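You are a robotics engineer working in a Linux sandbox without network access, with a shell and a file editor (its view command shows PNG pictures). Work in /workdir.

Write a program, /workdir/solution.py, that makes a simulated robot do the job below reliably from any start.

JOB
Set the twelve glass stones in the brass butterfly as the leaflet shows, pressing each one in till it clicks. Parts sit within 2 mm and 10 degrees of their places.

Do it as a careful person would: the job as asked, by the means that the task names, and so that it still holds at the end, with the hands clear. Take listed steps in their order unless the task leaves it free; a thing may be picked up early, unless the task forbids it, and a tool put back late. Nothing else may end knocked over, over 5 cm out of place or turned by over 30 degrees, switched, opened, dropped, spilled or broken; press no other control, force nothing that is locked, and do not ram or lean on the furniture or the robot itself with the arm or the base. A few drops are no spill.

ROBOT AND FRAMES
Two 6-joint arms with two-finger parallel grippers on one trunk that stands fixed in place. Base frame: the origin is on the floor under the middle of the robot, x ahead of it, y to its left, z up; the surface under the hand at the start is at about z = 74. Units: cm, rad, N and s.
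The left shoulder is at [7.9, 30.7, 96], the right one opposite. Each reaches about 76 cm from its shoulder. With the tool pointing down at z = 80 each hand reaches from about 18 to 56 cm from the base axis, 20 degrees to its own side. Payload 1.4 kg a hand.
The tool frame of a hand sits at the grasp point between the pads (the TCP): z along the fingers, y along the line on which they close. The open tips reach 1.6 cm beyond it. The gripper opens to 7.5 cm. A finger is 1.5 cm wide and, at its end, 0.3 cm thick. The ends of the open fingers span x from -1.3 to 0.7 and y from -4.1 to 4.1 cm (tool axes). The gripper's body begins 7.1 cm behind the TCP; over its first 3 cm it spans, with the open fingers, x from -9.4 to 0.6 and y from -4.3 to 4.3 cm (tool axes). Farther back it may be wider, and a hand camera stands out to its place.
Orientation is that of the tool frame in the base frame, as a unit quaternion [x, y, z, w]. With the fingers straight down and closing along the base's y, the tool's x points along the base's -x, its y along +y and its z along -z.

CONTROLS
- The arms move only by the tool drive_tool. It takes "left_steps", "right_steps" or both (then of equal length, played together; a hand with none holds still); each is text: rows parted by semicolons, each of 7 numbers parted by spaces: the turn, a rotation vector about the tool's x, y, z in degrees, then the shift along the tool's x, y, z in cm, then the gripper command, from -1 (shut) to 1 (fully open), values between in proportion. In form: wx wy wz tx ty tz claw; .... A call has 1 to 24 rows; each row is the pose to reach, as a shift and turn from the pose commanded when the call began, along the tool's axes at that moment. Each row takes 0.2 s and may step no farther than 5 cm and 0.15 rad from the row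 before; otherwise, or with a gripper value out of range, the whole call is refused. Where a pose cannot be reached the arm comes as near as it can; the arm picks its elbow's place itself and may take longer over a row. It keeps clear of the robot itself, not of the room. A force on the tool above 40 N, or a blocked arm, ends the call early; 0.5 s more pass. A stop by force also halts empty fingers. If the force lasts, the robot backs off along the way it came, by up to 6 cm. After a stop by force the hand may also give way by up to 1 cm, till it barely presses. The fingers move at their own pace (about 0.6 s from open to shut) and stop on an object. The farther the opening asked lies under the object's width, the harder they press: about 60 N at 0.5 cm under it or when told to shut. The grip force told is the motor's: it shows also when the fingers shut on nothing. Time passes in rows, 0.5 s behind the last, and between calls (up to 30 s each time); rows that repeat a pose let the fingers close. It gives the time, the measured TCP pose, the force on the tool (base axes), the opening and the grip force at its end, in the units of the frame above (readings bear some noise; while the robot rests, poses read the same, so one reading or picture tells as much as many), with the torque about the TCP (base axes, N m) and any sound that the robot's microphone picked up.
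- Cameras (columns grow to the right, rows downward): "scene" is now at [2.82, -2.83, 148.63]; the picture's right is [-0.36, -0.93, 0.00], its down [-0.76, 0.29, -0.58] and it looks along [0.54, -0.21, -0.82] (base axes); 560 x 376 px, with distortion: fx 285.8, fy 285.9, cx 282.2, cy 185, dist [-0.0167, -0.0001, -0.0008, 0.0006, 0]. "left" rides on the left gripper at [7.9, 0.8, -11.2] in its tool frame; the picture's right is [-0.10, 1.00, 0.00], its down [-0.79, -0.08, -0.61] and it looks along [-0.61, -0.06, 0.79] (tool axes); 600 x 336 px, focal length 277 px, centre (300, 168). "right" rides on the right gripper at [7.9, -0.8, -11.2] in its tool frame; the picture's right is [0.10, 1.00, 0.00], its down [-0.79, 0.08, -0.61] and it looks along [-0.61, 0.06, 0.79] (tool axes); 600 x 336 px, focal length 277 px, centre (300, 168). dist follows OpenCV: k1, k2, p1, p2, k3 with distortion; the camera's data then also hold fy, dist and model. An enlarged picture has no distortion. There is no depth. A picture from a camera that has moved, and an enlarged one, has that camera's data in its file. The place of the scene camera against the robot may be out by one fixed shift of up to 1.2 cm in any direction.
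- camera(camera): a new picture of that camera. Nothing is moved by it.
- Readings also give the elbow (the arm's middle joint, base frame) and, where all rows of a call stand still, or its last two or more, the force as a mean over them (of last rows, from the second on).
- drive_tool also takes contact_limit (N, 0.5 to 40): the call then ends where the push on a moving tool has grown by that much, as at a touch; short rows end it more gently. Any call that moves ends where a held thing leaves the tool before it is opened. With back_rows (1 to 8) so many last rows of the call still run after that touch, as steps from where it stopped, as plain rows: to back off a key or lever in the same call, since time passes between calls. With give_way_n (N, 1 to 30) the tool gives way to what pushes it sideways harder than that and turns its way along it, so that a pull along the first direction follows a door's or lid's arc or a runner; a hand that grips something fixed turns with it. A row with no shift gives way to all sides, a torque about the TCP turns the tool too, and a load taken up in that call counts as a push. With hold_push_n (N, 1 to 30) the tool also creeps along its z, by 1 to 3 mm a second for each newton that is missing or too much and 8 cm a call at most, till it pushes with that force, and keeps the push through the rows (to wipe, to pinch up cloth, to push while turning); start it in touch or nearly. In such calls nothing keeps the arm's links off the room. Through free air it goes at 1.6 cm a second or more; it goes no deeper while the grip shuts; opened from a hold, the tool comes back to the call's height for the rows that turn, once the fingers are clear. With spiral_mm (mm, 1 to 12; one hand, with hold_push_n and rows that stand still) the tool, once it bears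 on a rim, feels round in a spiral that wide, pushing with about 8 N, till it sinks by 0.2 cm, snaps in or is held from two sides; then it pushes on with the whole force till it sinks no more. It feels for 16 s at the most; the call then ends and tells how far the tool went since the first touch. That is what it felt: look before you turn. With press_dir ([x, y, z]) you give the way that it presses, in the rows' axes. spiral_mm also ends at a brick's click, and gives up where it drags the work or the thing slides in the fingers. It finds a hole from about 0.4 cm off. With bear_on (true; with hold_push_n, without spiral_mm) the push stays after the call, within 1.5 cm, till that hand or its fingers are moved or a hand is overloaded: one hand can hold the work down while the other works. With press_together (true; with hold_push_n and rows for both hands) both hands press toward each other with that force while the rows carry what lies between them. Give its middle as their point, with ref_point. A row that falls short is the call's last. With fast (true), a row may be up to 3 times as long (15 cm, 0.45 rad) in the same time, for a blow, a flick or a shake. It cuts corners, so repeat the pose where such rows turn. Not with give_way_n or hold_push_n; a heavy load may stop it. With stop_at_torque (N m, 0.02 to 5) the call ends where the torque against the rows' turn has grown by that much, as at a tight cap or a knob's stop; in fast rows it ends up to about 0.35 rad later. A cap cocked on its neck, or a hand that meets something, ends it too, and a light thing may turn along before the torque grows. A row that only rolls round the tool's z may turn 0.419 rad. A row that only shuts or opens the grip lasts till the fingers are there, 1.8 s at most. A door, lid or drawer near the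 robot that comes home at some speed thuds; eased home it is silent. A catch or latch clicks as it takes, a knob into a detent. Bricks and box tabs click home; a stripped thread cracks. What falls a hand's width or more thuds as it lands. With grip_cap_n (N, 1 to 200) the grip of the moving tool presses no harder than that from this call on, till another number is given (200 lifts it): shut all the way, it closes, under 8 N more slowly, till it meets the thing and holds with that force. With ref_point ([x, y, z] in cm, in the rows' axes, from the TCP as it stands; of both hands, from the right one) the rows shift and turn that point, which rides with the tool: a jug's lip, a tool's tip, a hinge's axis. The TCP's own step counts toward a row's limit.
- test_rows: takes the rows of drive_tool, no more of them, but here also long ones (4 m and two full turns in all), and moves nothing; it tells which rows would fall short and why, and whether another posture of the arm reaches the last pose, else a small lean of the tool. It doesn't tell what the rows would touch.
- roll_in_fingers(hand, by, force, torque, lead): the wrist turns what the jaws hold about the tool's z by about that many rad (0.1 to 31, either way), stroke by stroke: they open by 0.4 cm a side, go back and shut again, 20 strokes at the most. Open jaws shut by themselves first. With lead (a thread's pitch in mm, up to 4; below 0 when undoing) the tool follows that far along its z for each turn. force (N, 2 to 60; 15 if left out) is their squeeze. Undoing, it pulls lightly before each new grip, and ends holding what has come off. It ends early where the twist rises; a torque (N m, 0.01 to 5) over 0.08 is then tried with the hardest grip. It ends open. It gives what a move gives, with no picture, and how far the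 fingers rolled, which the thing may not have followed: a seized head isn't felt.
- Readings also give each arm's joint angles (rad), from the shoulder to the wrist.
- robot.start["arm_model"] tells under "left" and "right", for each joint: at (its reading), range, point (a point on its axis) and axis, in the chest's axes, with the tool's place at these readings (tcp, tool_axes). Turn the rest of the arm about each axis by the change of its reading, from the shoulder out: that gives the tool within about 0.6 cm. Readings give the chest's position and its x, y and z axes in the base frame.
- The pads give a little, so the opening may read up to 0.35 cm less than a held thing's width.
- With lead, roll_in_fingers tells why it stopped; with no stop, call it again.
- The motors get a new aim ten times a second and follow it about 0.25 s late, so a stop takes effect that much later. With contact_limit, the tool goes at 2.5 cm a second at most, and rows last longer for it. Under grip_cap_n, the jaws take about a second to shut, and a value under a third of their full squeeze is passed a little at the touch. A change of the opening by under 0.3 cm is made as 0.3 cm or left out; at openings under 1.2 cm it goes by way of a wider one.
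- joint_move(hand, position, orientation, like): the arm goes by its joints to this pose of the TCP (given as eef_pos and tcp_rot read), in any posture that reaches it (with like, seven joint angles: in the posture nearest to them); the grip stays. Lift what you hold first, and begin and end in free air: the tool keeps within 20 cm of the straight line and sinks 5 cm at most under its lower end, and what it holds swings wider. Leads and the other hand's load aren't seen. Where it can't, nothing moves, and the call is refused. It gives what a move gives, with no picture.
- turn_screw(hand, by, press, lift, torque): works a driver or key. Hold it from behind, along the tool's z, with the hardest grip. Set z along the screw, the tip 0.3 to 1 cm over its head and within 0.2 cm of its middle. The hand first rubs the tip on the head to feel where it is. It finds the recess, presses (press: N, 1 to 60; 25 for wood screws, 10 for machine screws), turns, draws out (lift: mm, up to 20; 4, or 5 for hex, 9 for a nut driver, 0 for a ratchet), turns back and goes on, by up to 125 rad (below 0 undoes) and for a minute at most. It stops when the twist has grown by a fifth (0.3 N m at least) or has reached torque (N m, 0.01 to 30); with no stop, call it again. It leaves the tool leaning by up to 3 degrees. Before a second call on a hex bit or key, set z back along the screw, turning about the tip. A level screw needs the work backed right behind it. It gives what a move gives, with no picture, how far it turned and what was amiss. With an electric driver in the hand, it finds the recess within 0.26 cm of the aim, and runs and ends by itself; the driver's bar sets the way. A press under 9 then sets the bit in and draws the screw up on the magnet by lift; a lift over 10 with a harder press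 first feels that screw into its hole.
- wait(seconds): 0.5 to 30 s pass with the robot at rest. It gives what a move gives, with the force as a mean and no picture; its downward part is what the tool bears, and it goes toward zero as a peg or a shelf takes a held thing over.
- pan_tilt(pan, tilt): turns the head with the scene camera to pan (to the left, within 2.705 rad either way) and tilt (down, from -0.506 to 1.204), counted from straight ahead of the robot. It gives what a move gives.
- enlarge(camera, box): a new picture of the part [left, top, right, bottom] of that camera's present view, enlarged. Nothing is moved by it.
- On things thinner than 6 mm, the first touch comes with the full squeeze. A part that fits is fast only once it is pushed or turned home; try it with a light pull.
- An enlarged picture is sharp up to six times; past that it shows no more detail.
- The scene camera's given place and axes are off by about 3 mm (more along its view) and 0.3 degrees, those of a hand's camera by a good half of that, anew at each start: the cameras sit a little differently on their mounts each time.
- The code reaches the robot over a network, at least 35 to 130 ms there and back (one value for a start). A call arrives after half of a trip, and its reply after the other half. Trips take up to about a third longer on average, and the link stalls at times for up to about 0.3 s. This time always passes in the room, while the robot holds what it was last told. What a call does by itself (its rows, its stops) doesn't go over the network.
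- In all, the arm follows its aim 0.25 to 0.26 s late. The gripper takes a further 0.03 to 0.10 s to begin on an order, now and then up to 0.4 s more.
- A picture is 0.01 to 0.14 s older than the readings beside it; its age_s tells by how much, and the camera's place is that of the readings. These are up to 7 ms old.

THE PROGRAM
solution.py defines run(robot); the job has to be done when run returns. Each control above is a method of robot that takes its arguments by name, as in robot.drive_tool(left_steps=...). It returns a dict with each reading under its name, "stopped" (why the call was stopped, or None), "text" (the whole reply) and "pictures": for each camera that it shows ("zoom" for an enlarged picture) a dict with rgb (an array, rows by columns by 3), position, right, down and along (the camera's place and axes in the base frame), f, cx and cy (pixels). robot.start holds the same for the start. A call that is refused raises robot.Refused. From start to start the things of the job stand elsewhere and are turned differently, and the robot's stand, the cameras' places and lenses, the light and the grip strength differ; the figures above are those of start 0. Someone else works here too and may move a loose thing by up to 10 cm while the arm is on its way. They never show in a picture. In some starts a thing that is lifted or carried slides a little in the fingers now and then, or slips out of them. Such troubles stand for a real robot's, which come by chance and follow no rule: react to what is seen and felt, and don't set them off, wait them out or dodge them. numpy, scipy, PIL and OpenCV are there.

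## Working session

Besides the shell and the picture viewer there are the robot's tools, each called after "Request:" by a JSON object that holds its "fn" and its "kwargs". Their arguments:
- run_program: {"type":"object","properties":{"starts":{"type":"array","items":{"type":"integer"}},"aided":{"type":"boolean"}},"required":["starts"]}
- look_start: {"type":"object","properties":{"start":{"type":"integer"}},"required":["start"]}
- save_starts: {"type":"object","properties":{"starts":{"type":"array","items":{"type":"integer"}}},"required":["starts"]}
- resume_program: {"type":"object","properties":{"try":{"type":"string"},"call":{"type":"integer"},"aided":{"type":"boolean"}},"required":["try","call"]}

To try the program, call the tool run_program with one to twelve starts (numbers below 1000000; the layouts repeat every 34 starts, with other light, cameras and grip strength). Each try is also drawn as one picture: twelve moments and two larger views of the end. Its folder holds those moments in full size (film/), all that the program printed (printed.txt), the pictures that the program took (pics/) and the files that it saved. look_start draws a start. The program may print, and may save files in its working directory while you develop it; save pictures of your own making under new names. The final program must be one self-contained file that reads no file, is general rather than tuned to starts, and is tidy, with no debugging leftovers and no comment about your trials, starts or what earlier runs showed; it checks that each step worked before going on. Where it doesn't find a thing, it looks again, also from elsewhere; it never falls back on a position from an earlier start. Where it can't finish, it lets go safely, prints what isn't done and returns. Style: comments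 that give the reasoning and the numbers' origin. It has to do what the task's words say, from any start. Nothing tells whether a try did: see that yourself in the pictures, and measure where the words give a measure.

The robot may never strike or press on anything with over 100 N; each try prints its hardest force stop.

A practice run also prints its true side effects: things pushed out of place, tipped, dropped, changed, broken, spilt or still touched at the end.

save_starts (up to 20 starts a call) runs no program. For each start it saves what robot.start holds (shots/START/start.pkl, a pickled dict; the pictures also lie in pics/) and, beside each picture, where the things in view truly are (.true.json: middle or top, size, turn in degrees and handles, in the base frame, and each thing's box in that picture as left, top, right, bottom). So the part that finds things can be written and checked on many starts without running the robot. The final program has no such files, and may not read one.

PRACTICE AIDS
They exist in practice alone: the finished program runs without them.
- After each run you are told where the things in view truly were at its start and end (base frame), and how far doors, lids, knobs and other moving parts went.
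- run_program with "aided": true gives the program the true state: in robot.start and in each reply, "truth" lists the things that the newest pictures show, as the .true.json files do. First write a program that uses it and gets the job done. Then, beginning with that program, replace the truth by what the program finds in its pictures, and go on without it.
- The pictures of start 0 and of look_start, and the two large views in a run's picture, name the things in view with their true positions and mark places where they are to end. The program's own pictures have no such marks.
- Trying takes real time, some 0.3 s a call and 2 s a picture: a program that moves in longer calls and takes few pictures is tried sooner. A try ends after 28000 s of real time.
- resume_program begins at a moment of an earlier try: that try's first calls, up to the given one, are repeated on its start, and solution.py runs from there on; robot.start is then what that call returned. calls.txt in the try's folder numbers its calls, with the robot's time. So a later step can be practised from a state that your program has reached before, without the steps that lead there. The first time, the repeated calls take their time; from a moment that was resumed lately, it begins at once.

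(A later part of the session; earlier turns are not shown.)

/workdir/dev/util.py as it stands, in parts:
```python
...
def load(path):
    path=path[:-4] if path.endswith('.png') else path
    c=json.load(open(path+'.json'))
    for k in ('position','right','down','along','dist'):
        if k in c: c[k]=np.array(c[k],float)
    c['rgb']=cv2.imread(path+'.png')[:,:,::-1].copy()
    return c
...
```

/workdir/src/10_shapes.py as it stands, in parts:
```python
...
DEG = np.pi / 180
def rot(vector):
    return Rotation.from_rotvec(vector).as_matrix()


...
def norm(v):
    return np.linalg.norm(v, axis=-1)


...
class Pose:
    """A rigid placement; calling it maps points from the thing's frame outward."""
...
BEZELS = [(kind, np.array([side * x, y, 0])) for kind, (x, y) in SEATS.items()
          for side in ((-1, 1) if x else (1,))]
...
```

```bash
cd /workdir; cat src/40_arm.py src/50_bench.py
```

```text
# ---------------------------------------------------------------- an arm

def hand_turn(heading, lean):
    """Fingers down, leaning out along heading (the camera's side goes down), closing across it."""
    return rot(Z * heading) @ rot(-Y * lean) @ np.diag([-1., 1, -1])


def between(a, b, share):
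    return Pose(a.R @ rot(share * rotvec(a.R.T @ b.R)), a.p + share * (b.p - a.p))


def eased(count):
    """Shares of a move, row by row, that slow down towards its end."""
    return np.sin(np.arange(1, count + 1) / count * np.pi / 2)


class Stopped(Exception):
    """The robot ended a move early."""


class Arm:
    UPPER, FORE, ELBOW, WRIST, HAND = 26.41, 25.22, .24, 7.39, np.array([4.4, 0, 16.64])
    LOW = np.array([-2.55, -1.5, .3, -1.5, -1.5, -2.02])
    HIGH = np.array([2.55, 2.02, 3.0, 1.5, 1.5, 2.02])
    SPRING = np.array([8000, 8000, 8000, 1000, 1000, 1000])   # N cm per rad
    SLACK = np.array([.0042, .014, .008, .007, .0065, .009])

    def __init__(self, robot, side):
        self.robot, self.side, self.sign = robot, side, 1 if side == 'right' else -1
        self.base = np.array([6, -30 * self.sign, 96])
        self.offsets, self.shift, self.mount = np.zeros(6), np.zeros(3), Pose()
        self.calibrated = False
        self.read(robot.start)
        self.aim, self.opening = self.q.copy(), 7.5
        self.lens = View(robot.start['pictures'][side])
        self.camera = self.nominal(self.q).inv @ self.lens.pose

    # -- kinematics

    def nominal(self, q):
        out = np.array([np.cos(q[0]), np.sin(q[0]), 0])
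        across = np.array([-out[1], out[0], 0])
        upper, fore, wrist = (np.sin(t) * out + np.cos(t) * Z for t in (q[1], q[1] + q[2] - self.ELBOW, q[1:4].sum()))
        z = np.cos(q[4]) * wrist + np.sin(q[4]) * across
        x = np.cross(across, wrist)
        x = np.cos(q[5]) * x + np.sin(q[5]) * np.cross(z, x)
        R = np.stack([x, np.cross(z, x), z], 1)
        return Pose(R, self.base + 2 * out + self.UPPER * upper + self.FORE * fore + self.WRIST * wrist + R @ self.HAND)

    def tool(self, q):
        return self.nominal(q + self.offsets).moved(self.shifted(q))

    def shifted(self, q):
        """The constant part of the error, which fades as the elbow straightens and cannot produce it."""
        outward = abs(self.shift[0] * np.cos(q[0]) + self.shift[1] * np.sin(q[0]))
        return self.shift * min(1, 3.9 * np.sin((q[2] - self.ELBOW) / 2) / max(outward, .01))

    @property
    def pose(self):
        return self.tool(self.q)

    def solve(self, pose):
        """The joints for this tool pose, and by how much (rad) they stay inside their limits."""
        shift = self.shift
        for _ in range(4):
            q, margin = self.joints(pose.moved(-shift))
            shift, last = self.shifted(q), shift
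            if norm(shift - last) < .01:
                break
        return q, margin

    def joints(self, pose):
        x, _, z = pose.R.T
        centre = pose.p - pose.R @ self.HAND - self.base
        azimuth = np.arctan2(centre[1], centre[0])
        out = np.array([np.cos(azimuth), np.sin(azimuth), 0])
        across = np.array([-out[1], out[0], 0])
        wrist = unit(z - (z @ across) * across)
        reach = centre - self.WRIST * wrist - 2 * out
        cosine = (reach @ reach - self.UPPER ** 2 - self.FORE ** 2) / (2 * self.UPPER * self.FORE)
        bend = np.arccos(np.clip(cosine, -1, 1))
        shoulder = np.arctan2(reach @ out, reach[2]) - np.arctan2(self.FORE * np.sin(bend), self.UPPER + self.FORE * np.cos(bend))
        pitch = np.arctan2(wrist @ out, wrist[2]) % (2 * np.pi) - shoulder - bend - self.ELBOW
        level = np.cross(across, wrist)
        q = np.array([azimuth, shoulder, bend + self.ELBOW, pitch, np.arcsin(np.clip(z @ across, -1, 1)),
                      np.arctan2(x @ np.cross(z, level), x @ level)]) - self.offsets
        margin = min(np.min(q - self.LOW), np.min(self.HIGH - q)) - max(0, cosine - 1)
        return np.clip(q, self.LOW, self.HIGH), margin

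    def jacobian(self, q, point):
        """Turn and shift (rows) of a point of the tool for a unit turn of each joint (columns)."""
        pose = self.tool(q)
        near = [self.tool(q + 1e-4 * e) for e in np.eye(6)]
        return np.array([np.r_[rotvec(p.R @ pose.R.T), p(point) - pose(point)] for p in near]).T / 1e-4

    # -- moving

    def read(self, reply):
        j = reply[self.side + '_joint angles']
        q = np.array([self.sign * j[0], j[1], j[3], j[4], self.sign * (np.pi / 2 - j[5]), self.sign * j[6]])
        # The tool's position is read more finely than the joints, so it trims them.
        miss = np.array(reply[self.side + '_eef_pos']) - self.nominal(q).p
        self.q = q + np.linalg.lstsq(self.jacobian(q, np.zeros(3))[3:], miss, rcond=.1)[0]
        self.width, self.reply = reply[self.side + '_grip_width'], reply

    def drive(self, aims, opening=None):
        """Play joint aims, one a row; steps too long for a row are divided."""
        self.opening = self.opening if opening is None else float(np.clip(opening, 0, 7.5))
        rows, last = [], self.aim
        for aim in aims:
            a, b = self.nominal(last), self.nominal(aim)
            count = int(max(norm(b.p - a.p) / 4, norm(rotvec(a.R.T @ b.R)) / .12, np.abs(aim - last).max() / .15)) + 1
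            rows += [last + (aim - last) * (i + 1) / count for i in range(count)]
            last = aim
        for first in range(0, len(rows), 24):
            start = self.nominal(self.aim).inv
            steps = [start @ self.nominal(aim) for aim in rows[first:first + 24]]
            text = ';'.join(' '.join(f'{v:.4f}' for v in (*rotvec(s.R) / DEG, *s.p, self.opening / 3.75 - 1)) for s in steps)
            self.read(self.robot.drive_tool(**{self.side + '_steps': text}))
            self.aim = rows[first:first + 24][-1]
            if self.reply['stopped']:
                self.aim = self.q.copy()
                raise Stopped(self.reply['stopped'])
            if 'hand out of reach' in self.reply['text']:
                # The robot's command is now unknown; a move to where the tool stands makes it known again.
                here = self.nominal(self.q)
                self.aim = self.q.copy()
                self.read(self.robot.joint_move(hand=self.side, position=here.p.tolist(),
                                                orientation=Rotation.from_matrix(here.R).as_quat().tolist()))
                raise Stopped('out of reach')

    def follow(self, path, opening=None):
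        """Go along joint postures; each joint is aimed ahead by what its friction holds back."""
        path = np.array([self.q, *path])
        ahead = self.SLACK * np.tanh((path[1:] - path[np.maximum(np.arange(len(path) - 1) - 3, 0)]) / .002)
        self.drive(path[1:] + ahead, opening)

    def line(self, goal, step=1.5, opening=None):
        """Go straight to goal at about step cm a row."""
        start = self.pose
        count = int(1.57 * max(norm(goal.p - start.p) / step, norm(rotvec(start.R.T @ goal.R)) / .07)) + 2
        self.follow([self.solve(between(start, goal, share))[0] for share in eased(count)], opening)

    def travel(self, goal, height, opening=None):
        """Go to goal by way of the given height, which the TCP keeps while the arm swings."""
        if self.pose.p[2] < height - 1:
            self.line(self.pose.moved(Z * (height - self.pose.p[2])), 2.5)
        above = goal.moved(Z * max(0, height - goal.p[2]))
        start, end, low = self.q, self.solve(above)[0], min(height, self.pose.p[2])
        path = []
        for share in eased(int(np.abs(end - start).max() / .07) + 2):
            q = start + share * (end - start)
            for _ in range(3):
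                q[1] -= max(0, low - self.tool(q).p[2]) / 50
            path.append(q)
        self.follow(path, opening)
        if goal.p[2] < height:
            self.line(goal, 2)

    def settle(self, goal, point=TIP, within=(.15, .05, .07), tries=6):
        """Bring the tool's point to its place in goal: within so many cm (radial, across, up)."""
        last = np.zeros(6)
        for attempt in range(tries + 1):
            pose = self.pose
            error = np.r_[rotvec(goal.R @ pose.R.T), goal(point) - pose(point)]
            axes = rot(Z * self.q[0]).T
            bad = np.abs(axes @ error[3:]) > within
            if attempt == tries or not (bad.any() or abs(error[2]) > .008 or norm(error[:2]) > .03):
                return not bad.any()
            # Elbow and wrist pitch jump by millimetres when they break free, so they rest while the
            # radial error is small; the other four joints creep finely.
            free = np.ones(6) if bad[0] or norm(error[:2]) > .03 else np.array([1, 1, 0, 0, 1, 1])
            weigh = np.diag([3, 3, 10, 1 if free.all() else 0, 1, 1]) @ np.kron(np.eye(2), axes)
            J = weigh @ self.jacobian(self.q, point) * free
            change = np.linalg.solve(J.T @ J + np.diag([.5, .5, 5, 5, 5, .5]), J.T @ weigh @ error)
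            way = np.sign(change) * (np.abs(change) > .0004)
            lead = np.where(way * last > 0, way * np.clip(way * (self.aim - self.q), .7 * self.SLACK, 2.5 * self.SLACK),
                            way * .85 * self.SLACK)
            aim, last = self.q + change + lead, way
            self.drive([self.aim + (aim - self.aim) * share for share in eased(4)])

    def pushing(self, goal, force, point):
        """The aim at which the joint springs hold the tool at goal while its point exerts force (N)."""
        q = self.solve(goal)[0]
        return q + self.jacobian(q, point)[3:].T @ force / self.SPRING

    def grip(self, opening):
        self.drive([self.aim] * 2, opening)

    # -- looking

    def look(self, point=None, half=None):
        """A hand picture, whole or so many cm to each side of point, placed in the world."""
        box = zoom_box(self.lens, self.pose @ self.mount @ self.camera, point, half)
        view = View(self.robot.enlarge(camera=self.side, box=box)['pictures']['zoom'])
        view.pose = self.pose @ self.mount @ self.nominal(self.q).inv @ view.pose
        return view


def zoom_box(lens, pose, point, half):
    """The part of a camera's picture, in its own proportions, that shows half cm round point."""
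    if point is None:
        return [0, 0, *map(int, lens.size)]
    lens.pose = pose
    reach = lens.size / 2 * np.clip(half * lens.scale(point) / (lens.size[1] / 2), 1 / 6, 1)
    middle = np.clip(lens.project(point), reach, lens.size - reach)
    return [int(round(v)) for v in (*(middle - reach), *(middle + reach))]


# ---------------------------------------------------------------- the bench

class Bench:
    def __init__(self, robot):
        self.robot, self.shape = robot, Butterfly()
        self.stones = {kind: Shape(kind) for kind in PLANS}
        self.arms = [Arm(robot, 'right'), Arm(robot, 'left')]
        self.fly, self.table, self.lens = None, 74., None

    def park(self, arm):
        arm.travel(Pose(hand_turn(-1.1 * arm.sign, 0), [18, -55 * arm.sign, 98]), self.table + 18)

    def look(self, point=None, half=None):
        box = zoom_box(self.lens, self.lens.pose, point, half)
        return View(self.robot.enlarge(camera='scene', box=box)['pictures']['zoom'])

    def find_butterfly(self):
        self.robot.pan_tilt(pan=-.22, tilt=1.0)
        self.lens = View(self.robot.camera(camera='scene')['pictures']['scene'])
        view = self.look()
        grid = np.stack(np.meshgrid(np.arange(15, 90, .5), np.arange(-60, 50, .5), [self.table]), -1)[:, :, 0]
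        brass = ramp(brassness(view.sample(view.project(grid))), .35, .55)
        guesses = []
        for yaw in np.arange(0, 360, 5) * DEG:
            shape = np.zeros((71, 71), np.float32)
            cv2.fillPoly(shape, [np.int32(self.shape.outline @ rot(Z * yaw)[:2, :2].T * 2 + 35.5)], 1)
            template = (2 * shape - cv2.dilate(shape, np.ones((7, 7)))) / shape.sum()
            _, best, _, (column, row) = cv2.minMaxLoc(cv2.matchTemplate(brass, template, cv2.TM_CCORR))
            guesses.append((best, Pose(rot(Z * yaw), grid[row + 35, column + 35] + Z * PLATE)))
        best, pose = max(guesses, key=lambda guess: guess[0])
        pose, support, _ = self.shape.fit([self.look(pose.p, 13)], pose, (1.2, .8, .5, .3, .2, .15, .15), firm([.003, .003, .1], 1.5))
        self.fly = Pose(rot(Z * rotvec(pose.R)[2]), pose.p)
        self.table = pose.p[2] - PLATE
        return best, support

    def see_butterfly(self, views, rough=False):
        if not rough:
            return self.shape.fit(views, self.fly, (.7, .45, .28, .2, .12, .08), firm(.03, .5))[:2]
        fits = [self.shape.fit(views, self.fly.moved([x, y, 0]), (2, 1.5, 1, .7, .5, .28, .2, .12, .1), firm(.07, 1.5))[:2]
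                for x, y in ((0, 0), (2, 0), (-2, 0), (0, 2), (0, -2))]
        return max(fits, key=lambda fit: fit[1])

    def calibrate(self, arm):
        sights, views = [], []
        toward = self.fly.p - arm.base
        bearing, out = np.arctan2(toward[1], toward[0]), unit(toward * [1, 1, 0])
        for turn, lean, back, height in ((0, 20, 8, 16), (-45, 25, 4, 10), (0, 35, 16, 11), (45, 25, 4, 10), (0, 5, 7, 9)):
            goal = Pose(hand_turn(bearing + turn * DEG, lean * DEG))
            goal.p = self.fly.p - out * back + Z * height - goal.R[:, 2] * [5, 5, 0]
            while arm.solve(goal)[1] < .2 and (goal.p - arm.base) @ out > 25:
                goal.p -= out
            arm.travel(goal, self.table + 9, 7.5)
            view = arm.look()
            seen, support = self.see_butterfly([view], rough=True)
            view.pose = arm.mount.inv @ arm.pose.inv @ view.pose
            views.append(view)
            if support > 120:
                sights.append((arm.q, self.fly @ seen.inv @ arm.pose @ arm.mount))
            fingers, agreement = see_fingers(views, arm.width)
            arm.mount = fingers.inv

            def misses(x):
                arm.offsets, arm.shift = x[:6], x[6:]
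                pairs = [(arm.tool(q) @ arm.mount, true) for q, true in sights]
                return np.concatenate([np.r_[rotvec(a.R @ b.R.T) / .003, (a.p - b.p) / .15] for a, b in pairs]
                                      + [x[:6] / [.012, .012, .012, .04, .04, .04], x[6:] / .7])

            best = least_squares(misses, np.r_[arm.offsets, arm.shift], loss='soft_l1')
            arm.offsets, arm.shift = best.x[:6], best.x[6:]
            print(arm.side, int(support), round(agreement, 2), (best.x[:6] / DEG).round(1), best.x[6:].round(2), arm.mount.p.round(2), round(np.abs(best.fun[:-9]).max(), 1))
        arm.calibrated = True
```

```bash
cd /workdir; cat dev/x0.py dev/x3.py dev/util.py dev/S.py dev/t17.py dev/t18.py
```

```text
import pickle
np.set_printoptions(precision=2,suppress=True,linewidth=160)
class Log:
    def __init__(s,robot): s.r=robot; s.start=robot.start; s.Refused=robot.Refused; s.log=[]; s.n=0; s.truth=robot.start.get('truth')
    def __getattr__(s,name):
        f=getattr(s.r,name)
        def g(**k):
            r=f(**k); s.n+=1
            if r.get('pictures'): s.truth=r.get('truth')
            s.log.append((name,k,{a:b for a,b in r.items() if a!='pictures'},list(r.get('pictures',{}))))
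            e=extra(r)
            if e and name=='drive_tool': print('   >>',s.n,e)
            return r
        return g
    def save(s): pickle.dump(s.log,open('log.pkl','wb'))
def extra(r): return [l for l in r['text'].split('\n') if l and not l.startswith(('left_','right_','chest','head','time_s','right joints','left joints'))]
def near(T,name,p):
    c=[t for t in T if name in t['name']]
    return min(c,key=lambda t:np.linalg.norm(np.array(t['centre'])[:2]-np.array(p)[:2])) if c else None
def kind_of(t): return [k for k in PLANS if k in t['name']][0]
def grip_pose(h,lean,height=.45):
    R=hand_turn(h,lean); d=.6-.55*lean/(45*DEG)
    return Pose(R,-d*rot(Z*h)@X+Z*height-R@TIP)
def headings(st):
    n=side_normals(st.plan); a=np.arctan2(n[:,1],n[:,0])-np.pi/2; w=2*dot(n,st.plan)
    if st.kind=='purple': return [(np.pi/2,1.6),(-np.pi/2,1.6)]
    if st.kind=='black': return [(x,y) for x,y in zip(a,w) if y<2]
    return list(zip(a,w))
def see_held(B,arm,st,held,view):
    across=held(st.points)[:,1]; shown=np.abs(across-held(MIDDLE)[1])<arm.width/2-.08
    T,sc=st.fit(view,arm.pose@held,(.3,.2,.12,.08,.06,.06),firm(.05,.3),shown)
    return arm.pose.inv@T,sc
def rel(seat,T): 
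    d=seat.inv@T; return '%s rot %s'%(d.p.round(2),(rotvec(d.R)/DEG).round(1))
def measure(B,arm,st,held):
    v=arm.look((arm.pose@held)(MIDDLE),4.); F,sup=B.see_butterfly([v]); held2,sc=see_held(B,arm,st,held,v)
    return F,held2,sc,sup
def pick(B,arm,t,lean):
    st=B.stones[kind_of(t)]; P=np.array(t['centre'])+B.tshift
    b=np.arctan2(P[1]-arm.base[1],P[0]-arm.base[0])
    R=hand_turn(b,lean); goal=Pose(R,P-R@TIP+Z*3.5-R[:,2]+R[:,0])
    if arm.solve(goal)[1]<.1 or norm((goal@arm.camera).p[:2]-arm.base[:2])<17 or (goal@arm.camera).p[0]<19: return None
    arm.travel(goal,B.table+9,5.)
    T,sc=st.find(arm.look(P,3.2),P,1.5); print(st.kind,'found',T.p,(rotvec(T.R)/DEG).round(0),round(sc,2),'pred',P-MIDDLE)
    if T.R[2,2]<.98 or sc<.55: return None
    T=Pose(rot(Z*np.arctan2(T.R[1,0],T.R[0,0])),T.p)
    h,w=max(headings(st),key=lambda hw:np.cos(hw[0]+rotvec(T.R)[2]-b)); G=grip_pose(h,lean)
    if arm.solve(T@G)[1]<.1: return None
    arm.line((T@G).moved(Z*1.6),opening=w+1.2); arm.settle((T@G).moved(Z*1.6),within=(.3,.15,.3),tries=2)
    T2,sc=st.fit(arm.look(T(MIDDLE),2.5),T,(.4,.3,.2,.12,.08,.06),firm([.01,.01,.1],.5)); print('  again',T2.p-T.p,round(sc,2)); T=T2
    if sc<.5: return None
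    arm.line(T@G,.4); n=B.robot.n; ok=arm.settle(T@G); print('  settled',ok,B.robot.n-n,arm.pose(TIP)-(T@G)(TIP))
    held=arm.pose.inv@T; arm.grip(0); print('  width',arm.width,w)
    arm.line(arm.pose.moved(Z*2.5))
    held2,sc=see_held(B,arm,st,held,arm.look((arm.pose@held)(MIDDLE),2.5)); print('  held',rel(held,held2),round(sc,2),'middle',held2(MIDDLE))
    return held2 if sc>.4 else None
def run(robot):
    robot=Log(robot); B=Bench(robot); B.res=[]
    try: go(B,robot)
    finally: robot.save(); pickle.dump(B.res,open('res.pkl','wb'))
def trial(B,arm,st,held,S,F,method,off):
    seat=F@S; out=rot(Z*arm.q[0]); d={'in':-out[:,0],'out':out[:,0],'side':out[:,1],'flat':out[:,0],'spiral':out[:,0]}[method]
    tilt=0 if method in('flat','spiral') else 11*DEG; back=.25*(tilt>0)
    if len(st.plan)<16:
        n=side_normals(st.plan); dirs=unit(n+np.roll(n,1,0))
        k=np.argmax(lifted(dirs,0)@seat.R.T@d); u=seat.R@np.r_[dirs[k],0]; e=np.r_[st.plan[k],0]
        if st.kind=='black': tilt*=.75
    else: u=d; e=np.r_[st.plan[np.argmax(lifted(st.plan,0)@seat.R.T@d)],0]
    goal=seat.moved(out@np.r_[off,0])
    def at(tilt,back,up): return goal.turned(np.cross(Z,u)*tilt,goal(e)).moved(Z*up-back*u)@held.inv
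    up=at(tilt,back,RIM+.15)
    if arm.solve(up)[1]<.15: return None
    arm.line(up,.4); n=B.robot.n; arm.settle(up,held(e),(.12,.06,.12),4); n=B.robot.n-n
    real=out.T@(arm.pose(held(e))-up(held(e)))+np.r_[off,0]
    if method=='spiral':
        arm.line(at(0,0,RIM),.3)
        r=B.robot.drive_tool(**{arm.side+'_steps':';'.join(['0 0 0 0 0 0 -1']*3)},hold_push_n=4,spiral_mm=4,press_dir=list(map(float,arm.nominal(arm.aim).R.T@-Z))); arm.read(r); arm.aim=arm.q.copy()
    else:
        path=[(at(tilt,back,z),0*Z) for z in np.linspace(RIM+.1,RIM-.1,3)]
        if tilt:
            path+=[(at(tilt,back,.15),-f*Z) for f in (.7,1.4)]
            path+=[(at(tilt,back*(1-s),.15),-1.5*Z+1.5*s*u) for s in (.3,.6,1)]
            path+=[(at(tilt,0,.15),-1.5*Z+1.5*rot(Z*a*DEG)@u) for a in (30,60,30,-30,-60,-30,0)]
            path+=[(at(tilt*(1-s),0,.15*(1-s)),-(1.5+1.5*s)*Z+(1.5-.5*s)*u) for s in (.2,.4,.6,.8,1,1)]
            path+=[(at(0,0,0),-3*Z)]*2
        else:
            path+=[(at(0,0,.1),-f*Z) for f in (.7,1.4)]
            path+=[(at(0,0,.1),-1.5*Z+min(1.6,.5+.15*i)*rot(Z*i*.8)@u) for i in range(16)]+[(at(0,0,0),-3*Z)]*3
        arm.follow([arm.pushing(p,f,held.p) for p,f in path])
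    e_=extra(arm.reply)
    F2,held2,sc,sup=measure(B,arm,st,held); D=(F2@S).inv@arm.pose@held2
    print('  %-6s off %s n%d ->'%(method,real.round(2),n),rel(F2@S,arm.pose@held2),'held',rel(held,held2),'%.2f'%sc,int(sup),'fly',(F2.p-F.p).round(2),'#',B.robot.n)
    T=B.robot.truth; tr=near(T,st.kind,seat.p-B.tshift); fl=near(T,'butterfly',[0,0])
    B.res.append((st.kind,method,real,D.p,rotvec(D.R),tr and tr['centre'],tr and tr['tilt'],fl and fl['centre'],arm.q.copy(),F2.p-F.p))
    return F2,held2,D,any('snap' in x for x in e_)
def go(B,robot):
    for a in B.arms: B.park(a)
    print(B.find_butterfly(),B.fly.p,rotvec(B.fly.R)/DEG); B.look(); T=robot.truth
    B.tshift=B.fly.p-Z*(PLATE-.35)-near(T,'butterfly',[0,0])['centre']; print(B.tshift)
    arm=B.arms[0]; B.calibrate(arm); rng=np.random.default_rng(int(B.fly.p[0]*100)); used=set(); count=0
    L=[t for t in T if 'stone' in t['name'] and t['tilt']<3 and norm(np.array(t['centre'])-B.fly.p)>13 and t['centre'][1]<8]; rng.shuffle(L)
    for t in L:
        st=B.stones[kind_of(t)]; lean=(20,32)[count%2]*DEG
        if st.kind in used or count>=4: continue
        seat=min((s for k,s in BEZELS if k==st.kind),key=lambda s:norm(B.fly(s)-arm.base))
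        if any(norm((np.array(o['centre'])+B.tshift-B.fly(seat))[:2])<3.5 for o in T if 'stone' in o['name']): continue
        held=pick(B,arm,t,lean)
        if held is None: arm.grip(5); continue
        used.add(st.kind); count+=1
        S=max((w.moved(seat) for w in st.twins),key=lambda S:(lambda q,m:min(m,.3)-.1*abs(q[5]))(*arm.solve(B.fly@S@held.inv)))
        print('  lean',lean/DEG,'margin',arm.solve(B.fly@S@held.inv))
        arm.travel((B.fly@S).moved(Z*1.2)@held.inv,B.table+8)
        F,held,sc,sup=measure(B,arm,st,held); snap=False; D=None
        for i in range(16):
            r=trial(B,arm,st,held,S,F,('in','out','side','flat')[i%4],rng.normal(0,[.13,.08])*(i<12))
            if r is None: continue
            F,held,D,snap=r
            if snap or (i>=12 and D.p[2]<.15): break
            arm.line((F@S).moved(Z*.8)@held.inv,.4)
        if not snap and D is not None and D.p[2]<.15:
            for force in (5,7,9,11,14,17,20,24,28):
                a0=arm.aim; a1=arm.pushing(F@S@held.inv,-force*Z,held.p); a1=a1+arm.SLACK*np.tanh((a1-arm.q)/.02); arm.drive([a0+(a1-a0)*s for s in np.linspace(0,1,4)[1:]])
                e=extra(arm.reply)
                if e: break
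            F,held,sc,sup=measure(B,arm,st,held); print('  PRESS',st.kind,force,e,rel(F@S,arm.pose@held),arm.reply['right_force'])
        a0=arm.aim; arm.drive([a0+(arm.q-a0)*s for s in np.linspace(0,1,5)[1:]])
        arm.grip(arm.width+1); arm.line(arm.pose.moved(Z*2.5),.6)
import numpy as np, cv2, json, pickle, glob
from scipy.spatial.transform import Rotation as Rot
np.set_printoptions(precision=3,suppress=True,linewidth=170)
def load(path):
    path=path[:-4] if path.endswith('.png') else path
    c=json.load(open(path+'.json'))
    for k in ('position','right','down','along','dist'):
        if k in c: c[k]=np.array(c[k],float)
    c['rgb']=cv2.imread(path+'.png')[:,:,::-1].copy()
    return c
def proj(c,P):
    d=np.asarray(P)-c['position']; z=d@c['along']
    return np.stack([c['cx']+c['f']*(d@c['right'])/z,c['cy']+c['f']*(d@c['down'])/z],-1)
def save(p,im): cv2.imwrite(p,np.ascontiguousarray(im[:,:,::-1]))
KINDS=['black','purple','blue','pink','red','green','white']
def kind(t): return [k for k in KINDS if k in t['name']][0]
def dataset(tag,runs=None):
    out=[]
    for d in runs or sorted(glob.glob('runs/008_start*')):
        idx,T=pickle.load(open(d+'/idx.pkl','rb')); L=pickle.load(open(d+'/log.pkl','rb'))
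        files=sorted(f for f in glob.glob(d+'/pics/*.png') if '/000_' not in f)
        calls=[i+1 for i,l in enumerate(L) if l[3]]
        m=dict(zip(calls,files))
        out+=[(m[n],t) for k,n,t in idx if k==tag]
    return out
def sheet(ims,cols,path):
    h=max(i.shape[0] for i in ims); w=max(i.shape[1] for i in ims)
    W=np.zeros(((len(ims)+cols-1)//cols*h,cols*w,3),np.uint8)
    for k,i in enumerate(ims): W[k//cols*h:k//cols*h+i.shape[0],k%cols*w:k%cols*w+i.shape[1]]=i
    save(path,W)
def crop(im,uv,half,size):
    s=size/(2*half); M=np.array([[s,0,-(uv[0]-half)*s],[0,s,-(uv[1]-half)*s]])
    return cv2.warpAffine(np.ascontiguousarray(im).astype(np.uint8),M,(size,size),flags=cv2.INTER_CUBIC)
def text(im,t,y=12,c=(255,255,0)):
    cv2.putText(im,t,(2,y),0,.42,(0,0,0),3); cv2.putText(im,t,(2,y),0,.42,c,1); return im
def picmap(d):
    L=pickle.load(open(d+'/log.pkl','rb')); files=sorted(f for f in glob.glob(d+'/pics/*.png') if '/000_' not in f)
    return dict(zip([i+1 for i,l in enumerate(L) if l[3]],files))
def draw(v,st,T,size=150,half=2.1,wire=True):
    M=np.array([0,0,.7]); c=v.project(T(M)); h=half*v.scale(T(M)); im=crop(v.rgb,c,h,size); seen=st.facing(T.inv(v.pose.p))
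    if wire:
        for a,b in ((v.project(T(st.ends[seen>0]))-c+h)*size/2/h*16).astype(np.int32): cv2.line(im,a,b,(255,255,0),1,cv2.LINE_AA,4)
    return im
import glob as _g
for _f in sorted(_g.glob('/workdir/src/*.py')): exec(compile(open(_f).read(),_f,'exec'))
import sys; sys.path.insert(0,'dev')
from util import *
ims=[]
for a in sys.argv[1:]:
    d,n=a.split(':'); pm=picmap('runs/'+d); n=min(pm,key=lambda k:abs(k-int(n))); ims.append(text(load(pm[n])['rgb'],'%s %d'%(d,n)))
sheet(ims,2 if len(ims)<7 else 3,'v/a.png')
import sys; sys.path.insert(0,'dev')
from util import *
from S import *
def scene(s):
    d=f'runs/012_start{s}'; whole,tiles,T,R,p=pickle.load(open(d+'/data.pkl','rb')); pm=picmap(d)
    ts=p-Z*(PLATE-.35)-np.array([t for t in T if 'butterfly' in t['name']][0]['centre'])
    return View(load(pm[whole])),[View(load(pm[n])) for n in tiles],T,Pose(R,p),ts
if __name__=='__main__':
  ims=[]
  for s in sys.argv[1:]:
    W,V,T,F,ts=scene(s); k=7; grid=np.stack(np.meshgrid(np.arange(80,10,-1/k),np.arange(42,-58,-1/k),[F.p[2]],indexing='ij'),-1)[:,:,0]
    im=W.sample(W.project(grid))
    for v in V: u=v.project(grid); m=v.holds(u); im[m]=v.sample(u)[m]
    im=im.astype(np.uint8)
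    for t in T:
        if 'stone' in t['name']: c=np.array(t['centre'])+ts; cv2.circle(im,(int((42-c[1])*k),int((80-c[0])*k)),20,(255,255,0),1)
    ims.append(text(im,s)); print(V[0].size,[round(v.scale(F.p)) for v in V[::4]],ts)
  sheet(ims,2,'v/a.png')
```

```bash
cd /workdir; python3 dev/t18.py 0 3 5 19; cat shots/0/pics/000_scene.true.json | head -c 2500
```

```text
[560 375] [13, 14, 15] [-0.893  0.258 -0.557]
[560 375] [14, 15, 16] [ 0.291 -0.902 -0.845]
[560 375] [14, 15, 15] [ 0.925 -0.092 -0.234]
[560 375] [14, 15, 16] [ 0.831  0.343 -1.293]
{"time_s": 0.0, "things": [{"name": "brass butterfly", "centre": [63.3, -16.1, 74.3], "size": [24.3, 18.8, 0.8], "yaw": -91.0, "tilt": 0, "foot_top_z": [73.9, 74.8], "box": [215, 141, 288, 196]}, {"name": "oval purple stone", "centre": [62.9, -7.9, 74.9], "size": [1.6, 2.6, 1.4], "yaw": 46.0, "tilt": 13, "foot_top_z": [73.9, 76.0], "box": [228, 170, 235, 178]}, {"name": "long black stone", "centre": [60.3, -15.9, 75.4], "size": [1.3, 3.4, 1.4], "yaw": 51.0, "tilt": 0, "foot_top_z": [74.7, 76.1], "box": [253, 167, 260, 177]}, {"name": "large round blue stone", "centre": [41.9, 9.9, 74.7], "size": [2.8, 2.8, 1.4], "yaw": 93.0, "tilt": 0, "foot_top_z": [74.0, 75.4], "box": [183, 244, 195, 255]}, {"name": "large round blue stone", "centre": [62.9, 3.9, 74.7], "size": [2.8, 2.8, 1.4], "yaw": 162.0, "tilt": 0, "foot_top_z": [74.0, 75.4], "box": [191, 181, 200, 189]}, {"name": "square pink stone", "centre": [43.9, -29.1, 75.5], "size": [1.8, 1.8, 1.4], "yaw": -11.0, "tilt": 0, "foot_top_z": [74.8, 76.2], "box": [312, 197, 318, 203]}, {"name": "square pink stone", "centre": [39.7, -28.5, 75.5], "size": [1.8, 1.8, 1.4], "yaw": 105.0, "tilt": 0, "foot_top_z": [74.8, 76.2], "box": [315, 208, 323, 216]}, {"name": "medium round red stone",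 "centre": [67.2, -10.6, 75.3], "size": [1.8, 1.8, 1.4], "yaw": 22.0, "tilt": 21, "foot_top_z": [74.3, 76.3], "box": [233, 159, 238, 165]}, {"name": "medium round red stone", "centre": [53.6, -37.5, 74.7], "size": [1.8, 1.8, 1.4], "yaw": 20.0, "tilt": 0, "foot_top_z": [74.0, 75.4]}, {"name": "six-sided green stone", "centre": [31.2, -7.4, 74.7], "size": [2.5, 2.2, 1.4], "yaw": -92.0, "tilt": 0, "foot_top_z": [74.0, 75.4], "box": [256, 259, 265, 268]}, {"name": "six-sided green stone", "centre": [48.8, -23.4, 74.7], "size": [2.5, 2.2, 1.4], "yaw": 99.0, "tilt": 0, "foot_top_z": [74.0, 75.4], "box": [288, 190, 295, 198]}, {"name": "small round white stone", "centre": [32.6, -14.6, 74.7], "size": [1.4, 1.4, 1.4], "yaw": -93.0, "tilt": 90, "foot_top_z": [73.9, 75.5], "box": [281, 246, 286, 253]}, {"name": "small round white stone", "centre": [48.9, -19.3, 74.7], "size": [1.4, 1.4, 1.4], "yaw": 40.0, "tilt": 0, "foot_top_z": [74.0, 75.4], "box": [276, 195, 281, 201]}, {"name": "brass candle holder", "centre": [43.7, 33.4, 75.6], "size": [2.8, 2.8, 2.4], "yaw": -90.0, "tilt": 0, "foot_top_z": [74.4, 76.8], "box": [90, 266, 102, 277]}, {"name": "brass candle holder", "centre": [43.7, 28.1, 75.6], "size": [2.8, 2.8, 2.4], "yaw": -90.0, "tilt"
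```

View /workdir/v/a.png

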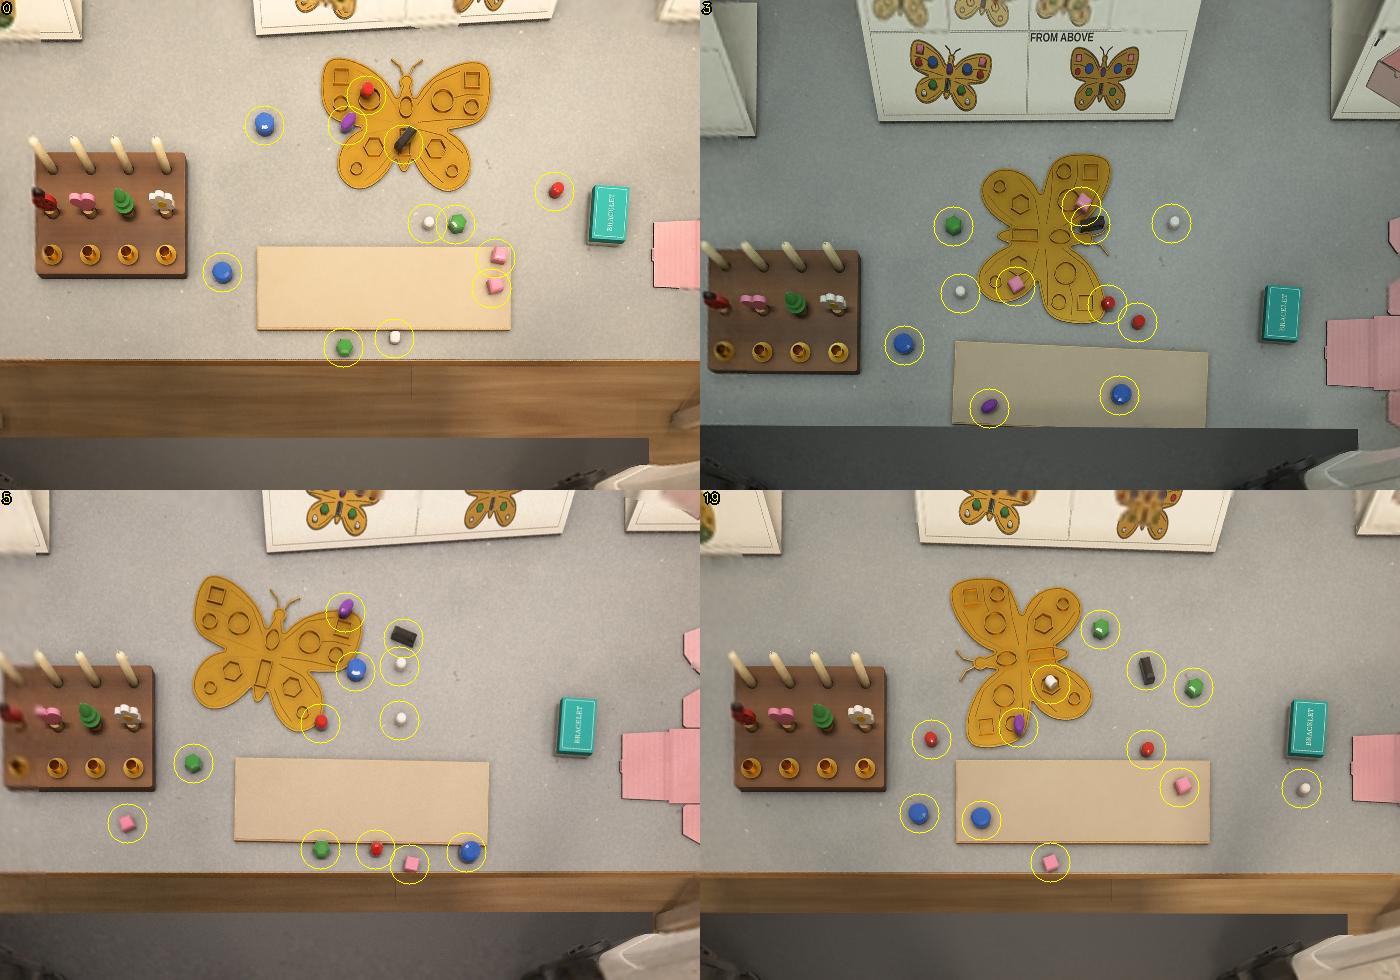

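```bash
cd /workdir; cat > dev/t21.py <<'E'
import sys; sys.path.insert(0,'dev')
from util import *
from S import *
seen={}
for s in range(34):
    T={}
    for f in glob.glob(f'shots/{s}/pics/*.true.json'):
        for t in json.load(open(f))['things']: T[(t['name'],tuple(t['centre']))]=t
    T=list(T.values())
    for t in T:
        if 'stone' not in t['name']: seen.setdefault(t['name'],[]).append((*t['centre'],*t['size'],*t.get('foot_top_z',[0,0])))
    b=[t for t in T if 'butterfly' in t['name']][0]; bd=[t for t in T if 'board' in t['name']]
    F=Pose(rot(Z*b['yaw']*DEG),b['centre']); P=np.array([F(p) for k,p in BEZELS])
    d=np.stack([norm(P[:,:2]-[6,y]) for y in(-30,30)])
    print(s,b['centre'][:2],int(b['yaw']),'R max %.0f best max %.0f black %.0f'%(d[0].max(),d.min(0).max(),d[:,0].min()),bd and bd[0]['centre'][:2],bd and bd[0]['yaw'])
for k,v in seen.items(): v=np.array(v); print(k,len(v),v[:,:2].min(0),v[:,:2].max(0),v[0,3:6],np.median(v[:,6:],0))
E
python3 dev/t21.py
```

```text
0 [63.3, -16.1] -91 R max 68 best max 68 black 56 [] []
1 [49.8, -16.5] 89 R max 54 best max 54 black 48 [] []
2 [55.5, -16.0] 99 R max 59 best max 59 black 54 [] []
3 [46.0, -6.2] 178 R max 56 best max 56 black 48 [] []
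4 [52.2, -19.1] -89 R max 56 best max 56 black 45 [29.7, -8.0] -90.0
5 [55.5, 3.8] -105 R max 71 best max 61 black 53 [] []
6 [63.4, -20.3] 90 R max 66 best max 66 black 61 [42.1, -14.0] -90.0
7 [47.8, -26.9] -93 R max 50 best max 50 black 39 [29.7, -13.0] -90.0
8 [55.1, -25.2] 87 R max 57 best max 57 black 52 [] []
9 [45.1, -26.8] 95 R max 46 best max 46 black 42 [] []
10 [60.4, 0.0] -98 R max 73 best max 66 black 60 [39.8, 3.0] -87.0
11 [56.2, -18.3] -93 R max 61 best max 61 black 49 [36.8, -16.0] -93.0
12 [50.8, -8.6] -179 R max 59 best max 59 black 51 [29.7, -13.0] -90.0
13 [53.6, -8.0] -90 R max 62 best max 61 black 50 [34.7, -8.0] -90.0
14 [54.0, 5.4] 101 R max 69 best max 63 black 56 [34.7, -3.0] -90.0
15 [55.1, -19.2] 87 R max 59 best max 59 black 53 [] []
16 [61.1, -14.6] -105 R max 68 best max 68 black 55 [] []
17 [55.9, -7.1] -95 R max 65 best max 64 black 53 [34.7, -8.0] -90.0
18 [44.1, -0.2] 93 R max 58 best max 51 black 51 [] []
19 [55.3, -4.3] 7 R max 67 best max 65 black 55 [34.7, -13.0] -90.0
20 [45.0, -16.6] -87 R max 50 best max 50 black 39 [] []
21 [59.0, -13.1] -88 R max 65 best max 65 black 53 [] []
22 [48.8, -15.5] -88 R max 54 best max 54 black 43 [29.7, -18.0] -90.0
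23 [58.6, -13.0] -90 R max 65 best max 65 black 53 [39.7, -13.0] -90.0
24 [49.8, 0.5] -89 R max 64 best max 55 black 51 [] []
25 [58.3, -13.8] 91 R max 63 best max 63 black 57 [39.4, -5.0] -91.0Traceback (most recent call last):
  File "/workdir/dev/t21.py", line 11, in <module>
    if 'stone' not in t['name']: seen.setdefault(t['name'],[]).append((*t['centre'],*t['size'],*t.get('foot_top_z',[0,0])))
                                                                                     ~^^^^^^^^
KeyError: 'size'
```

View /workdir/start0/pics/000_scene.png

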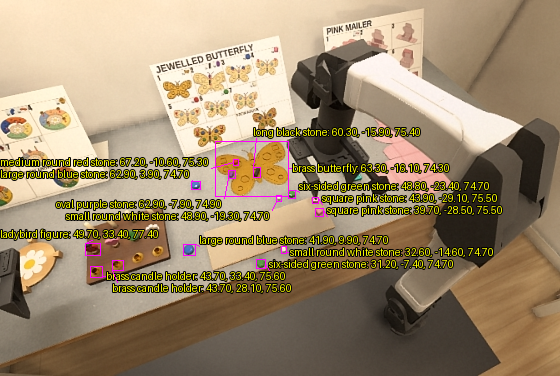

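```bash
cd /workdir; sed -i "s/if 'stone' not in t\['name'\]:/if 'stone' not in t['name'] and 'size' in t:/; s/^    print(s,b/    if s>25: print(s,b/" dev/t21.py; python3 dev/t21.py; python3 - <<'E'
import json,glob
for f in glob.glob('/workdir/shots/26/pics/*.true.json'):
    for t in json.load(open(f))['things']:
        if 'size' not in t: print(t)
E
```

```text
26 [64.0, 2.2] 91 R max 75 best max 70 black 67 [39.0, 2.4] -93.0
27 [58.1, 4.8] -84 R max 73 best max 65 black 56 [39.7, 2.0] -90.0
28 [55.0, -17.9] -78 R max 58 best max 58 black 48 [34.7, -8.0] -90.0
29 [53.9, -13.0] -100 R max 61 best max 61 black 48 [32.4, -21.8] -91.0
30 [59.5, -7.7] 83 R max 67 best max 67 black 60 [38.5, -15.0] -86.0
31 [52.0, -8.4] 102 R max 59 best max 59 black 54 [28.6, -12.0] -92.0
32 [49.5, -15.2] -95 R max 56 best max 56 black 43 [29.7, -13.0] -90.0
33 [48.4, -9.0] 87 R max 57 best max 57 black 50 [29.7, -3.0] -90.0
brass butterfly 34 [ 44.1 -26.9] [64.   5.4] [24.3 18.8  0.8] [73.9 74.8]
brass candle holder 45 [28.7 12.5] [43.7 43.4] [2.8 2.8 2.4] [74.4 76.8]
ladybird figure 7 [34.7 33.4] [49.7 43.4] [3.  1.6 6. ] [74.4 80.4]
daisy figure 21 [34.7 12.5] [49.7 32.5] [3.1 1.6 5.4] [74.4 79.8]
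cream candle 5 [40.7 17.5] [45.7 33.4] [1.2 1.2 7. ] [74.4 81.4]
fir figure 2 [34.7 27.8] [49.7 32.8] [2.7 2.7 6.2] [74.4 80.6]
beige bead board 21 [ 28.6 -21.8] [42.1  3. ] [36.  11.8  0.8] [74.  74.8]
bracelet box 4 [ 39.7 -44.5] [ 49.7 -29.5] [7.5 4.8 1.8] [74.  75.8]
{'name': 'pink mailer left front ear', 'centre': [36.5, -47.8, 74.1], 'handles': [[36.9, -46.1, 74.1]], 'moves': 'turns', 'axis': [1.0, 0.0, 0.0], 'pivot': [36.3, -50.0, 74.1], 'now': -0.0, 'shut_open': [90.0, 0.0], 'box': [448, 284, 470, 306]}
{'name': 'pink mailer front wall', 'centre': [36.4, -58.0, 74.1], 'moves': 'turns', 'axis': [0.0, 1.0, 0.0], 'pivot': [39.5, -58.0, 74.1], 'now': 0.0, 'shut_open': [90.0, 0.0], 'box': [463, 284, 529, 317]}
{'name': 'pink mailer left outer wall', 'centre': [44.7, -46.5, 74.1], 'moves': 'turns', 'axis': [1.0, 0.0, 0.0], 'pivot': [44.7, -49.7, 74.1], 'now': -0.0, 'shut_open': [90.0, 0.0], 'box': [433, 252, 463, 286]}
{'name': 'pink mailer left front ear', 'centre': [36.5, -47.8, 74.1], 'handles': [[36.9, -46.1, 74.1]], 'moves': 'turns', 'axis': [1.0, 0.0, 0.0], 'pivot': [36.3, -50.0, 74.1], 'now': -0.0, 'shut_open': [90.0, 0.0], 'box': [272, 85, 305, 124]}
{'name': 'pink mailer front wall', 'centre': [36.4, -58.0, 74.1], 'moves': 'turns', 'axis': [0.0, 1.0, 0.0], 'pivot': [39.5, -58.0, 74.1], 'now': 0.0, 'shut_open': [90.0, 0.0], 'box': [159, 74, 275, 123]}
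{'name': 'pink mailer left outer wall', 'centre': [44.7, -46.5, 74.1], 'moves': 'turns', 'axis': [1.0, 0.0, 0.0], 'pivot': [44.7, -49.7, 74.1], 'now': -0.0, 'shut_open': [90.0, 0.0], 'box': [273, 122, 315, 176]}
{'name': 'pink mailer left front ear', 'centre': [36.5, -47.8, 74.1], 'handles': [[36.9, -46.1, 74.1]], 'moves': 'turns', 'axis': [1.0, 0.0, 0.0], 'pivot': [36.3, -50.0, 74.1], 'now': -0.0, 'shut_open': [90.0, 0.0]}
{'name': 'pink mailer front wall', 'centre': [36.4, -58.0, 74.1], 'moves': 'turns', 'axis': [0.0, 1.0, 0.0], 'pivot': [39.5, -58.0, 74.1], 'now': 0.0, 'shut_open': [90.0, 0.0]}
{'name': 'pink mailer left outer wall', 'centre': [44.7, -46.5, 74.1], 'moves': 'turns', 'axis': [1.0, 0.0, 0.0], 'pivot': [44.7, -49.7, 74.1], 'now': -0.0, 'shut_open': [90.0, 0.0], 'box': [0, 170, 40, 213]}
```

```bash
cd /workdir; cat dev/x4.py | head -40; python3 - <<'E'
import pickle,glob
for d in sorted(glob.glob('/workdir/runs/011_start*'))[:2]:
    L=pickle.load(open(d+'/log.pkl','rb'))
    for n,k,r,p in L:
        if 'snap' in r.get('text',''): print(repr(r['text'][:200]),'...',repr(r['text'][-200:]),[x for x in r if not x.startswith(('left','right'))]); break
L=pickle.load(open('/workdir/runs/012_start3/log.pkl','rb'))
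import collections
c=collections.Counter(r['text'][:260] for n,k,r,p in L if n=='test_rows')
for t,n in c.most_common(4): print(n,repr(t))
print([ (list(k),list(r)) for n,k,r,p in L if n=='test_rows'][:1])
E
python3 - <<'E'
import json,glob,numpy as np
far=[];odd=[]
for s in range(34):
    T={}
    for f in glob.glob(f'/workdir/shots/{s}/pics/*.true.json'):
        for t in json.load(open(f))['things']:
            if 'stone' in t['name']: T[(t['name'],tuple(t['centre']))]=t
    for t in T.values():
        d=min(np.hypot(t['centre'][0]-6,t['centre'][1]-y) for y in(-30,30))
        if d>60: far.append((s,t['name'].split()[-2],round(d),t['tilt']))
        if t['tilt']>35: odd.append((s,t['name'].split()[-2],round(d),t['tilt']))
print(far);print(odd)
E
```

```text
def run(robot):
    robot=Log(robot); B=Bench(robot)
    try: go(B,robot)
    finally: robot.save()
def go(B,robot):
    for a in B.arms: B.park(a)
    B.find_butterfly(); B.look(); T=robot.truth; whole=robot.n; tiles=[]
    for x in (26,43,61):
        for y in (-38,-10,18):
            B.look(np.array([x,y,B.table]),12); tiles.append(robot.n)
    pickle.dump((whole,tiles,T,B.fly.R,B.fly.p),open('data.pkl','wb'))
    arm=B.arms[0]; rng=np.random.default_rng(int(B.fly.p[0]*1000)); out=[]
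    arm.travel(Pose(hand_turn(0,.2),[40,-25,90]),90)
    for i in range(25):
        h=rng.uniform(-1.9,2.6); lean=rng.uniform(-30,50)*DEG; a=rng.uniform(-.6,1.3); z=rng.choice([76,76,80,86])
        P=[Pose(hand_turn(h,lean),arm.base*[1,1,0]+[r*np.cos(a),r*np.sin(a),z]) for r in np.arange(48,13,-1.5)]
        P=[p for p in P if arm.solve(p)[1]>0]
        if len(P)<3: continue
        s=arm.nominal(arm.aim).inv
        try: r=robot.test_rows(right_steps=';'.join(' '.join('%.3f'%v for v in (*rotvec((s@p).R)/DEG,*(s@p).p,1)) for p in P))
        except robot.Refused as e: continue
        out.append(([arm.solve(p)[0] for p in P],r['text']))
    pickle.dump(out,open('body.pkl','wb'))
'time_s: 443.1\nleft_eef_pos: [17.9, 55.09, 97.91]\nleft_tcp_rot: [-0.529, 0.848, -0.003, -0.005]\nleft_force: [0.3, -0.1, -0.1]\nleft_wrist_torque: [-0.01, 0.0, -0.03]\nleft_grip_width: 7.49\nleft_finger_fo' ... " turn about the tool's z of: [2.094, -2.094]\nchest position: [-0.03, 0.02, 95.98]\nchest axes: [[1.0, 0.0, 0.0002], [0.0, 1.0, -0.0001], [-0.0002, 0.0001, 1.0]]\nhead pan, tilt: [-0.22, 1.0]\nheard: snap" ['stopped', 'text', 'time_s', 'chest position', 'chest axes', 'head pan, tilt', 'heard', 'truth']
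'time_s: 455.1\nleft_eef_pos: [17.79, 54.86, 98.28]\nleft_tcp_rot: [-0.52, 0.854, 0.003, -0.001]\nleft_force: [-1.1, -0.4, -0.1]\nleft_wrist_torque: [-0.03, -0.01, 0.0]\nleft_grip_width: 7.51\nleft_finger_fo' ... "turn about the tool's z of: [2.094, -2.094]\nchest position: [-0.0, 0.01, 96.01]\nchest axes: [[1.0, 0.0, 0.0002], [0.0, 1.0, -0.0001], [-0.0002, 0.0001, 1.0]]\nhead pan, tilt: [-0.22, 0.998]\nheard: snap" ['stopped', 'text', 'time_s', 'chest position', 'chest axes', 'head pan, tilt', 'heard', 'truth']
4 'every row is in reach'
1 "right hand would fall short: row 7, 8, 9, 10, 11, 12, 13, 14, 15, 16, 17, 18, 19, 20, 21, 22, 23, 24 (row 7: the arm would meet the robot's body; short by 0.9 cm and 0.0 rad; no clear posture reaches the last pose from here)"
1 "right hand would fall short: row 21, 22, 23, 24 (row 21: the arm would meet the robot's body; short by 1.6 cm and 0.0 rad; no clear posture reaches the last pose from here; it does with the tool turned by [-0.279, 0.436, 0.0] rad about the base axes)"
1 "right hand would fall short: row 18, 19, 20, 21, 22 (row 18: the arm would meet the robot's body; short by 1.6 cm and 0.0 rad; no clear posture reaches the last pose from here; it does with the tool turned by [0.157, 0.209, 0.0] rad about the base axes)"
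[(['right_steps'], ['stopped', 'text', 'right hand would fall short', 'truth'])]
[(0, 'purple', 61, 13), (0, 'blue', 63, 0), (0, 'red', 64, 21), (1, 'red', 62, 0), (4, 'pink', 62, 0), (5, 'purple', 60, 0), (6, 'black', 62, 90), (10, 'black', 61, 0), (10, 'white', 61, 90), (15, 'purple', 61, 0), (16, 'white', 60, 0), (26, 'white', 63, 0), (26, 'white', 62, 16), (27, 'white', 62, 90), (30, 'red', 60, 0)]
[(0, 'white', 31, 90), (2, 'pink', 27, 36), (3, 'black', 45, 90), (5, 'pink', 24, 180), (5, 'red', 29, 36), (6, 'black', 62, 90), (6, 'pink', 52, 53), (6, 'white', 56, 90), (6, 'white', 50, 90), (8, 'black', 20, 90), (8, 'red', 41, 36), (9, 'red', 28, 180), (10, 'red', 59, 53), (10, 'white', 61, 90), (15, 'green', 25, 38), (15, 'white', 42, 90), (17, 'red', 46, 90), (19, 'pink', 29, 180), (19, 'white', 50, 90), (20, 'white', 47, 90), (26, 'red', 46, 53), (27, 'black', 51, 180), (27, 'red', 54, 180), (27, 'red', 32, 180), (27, 'white', 62, 90), (29, 'purple', 47, 90), (29, 'green', 27, 180), (30, 'purple', 47, 90), (30, 'red', 48, 90)]
```

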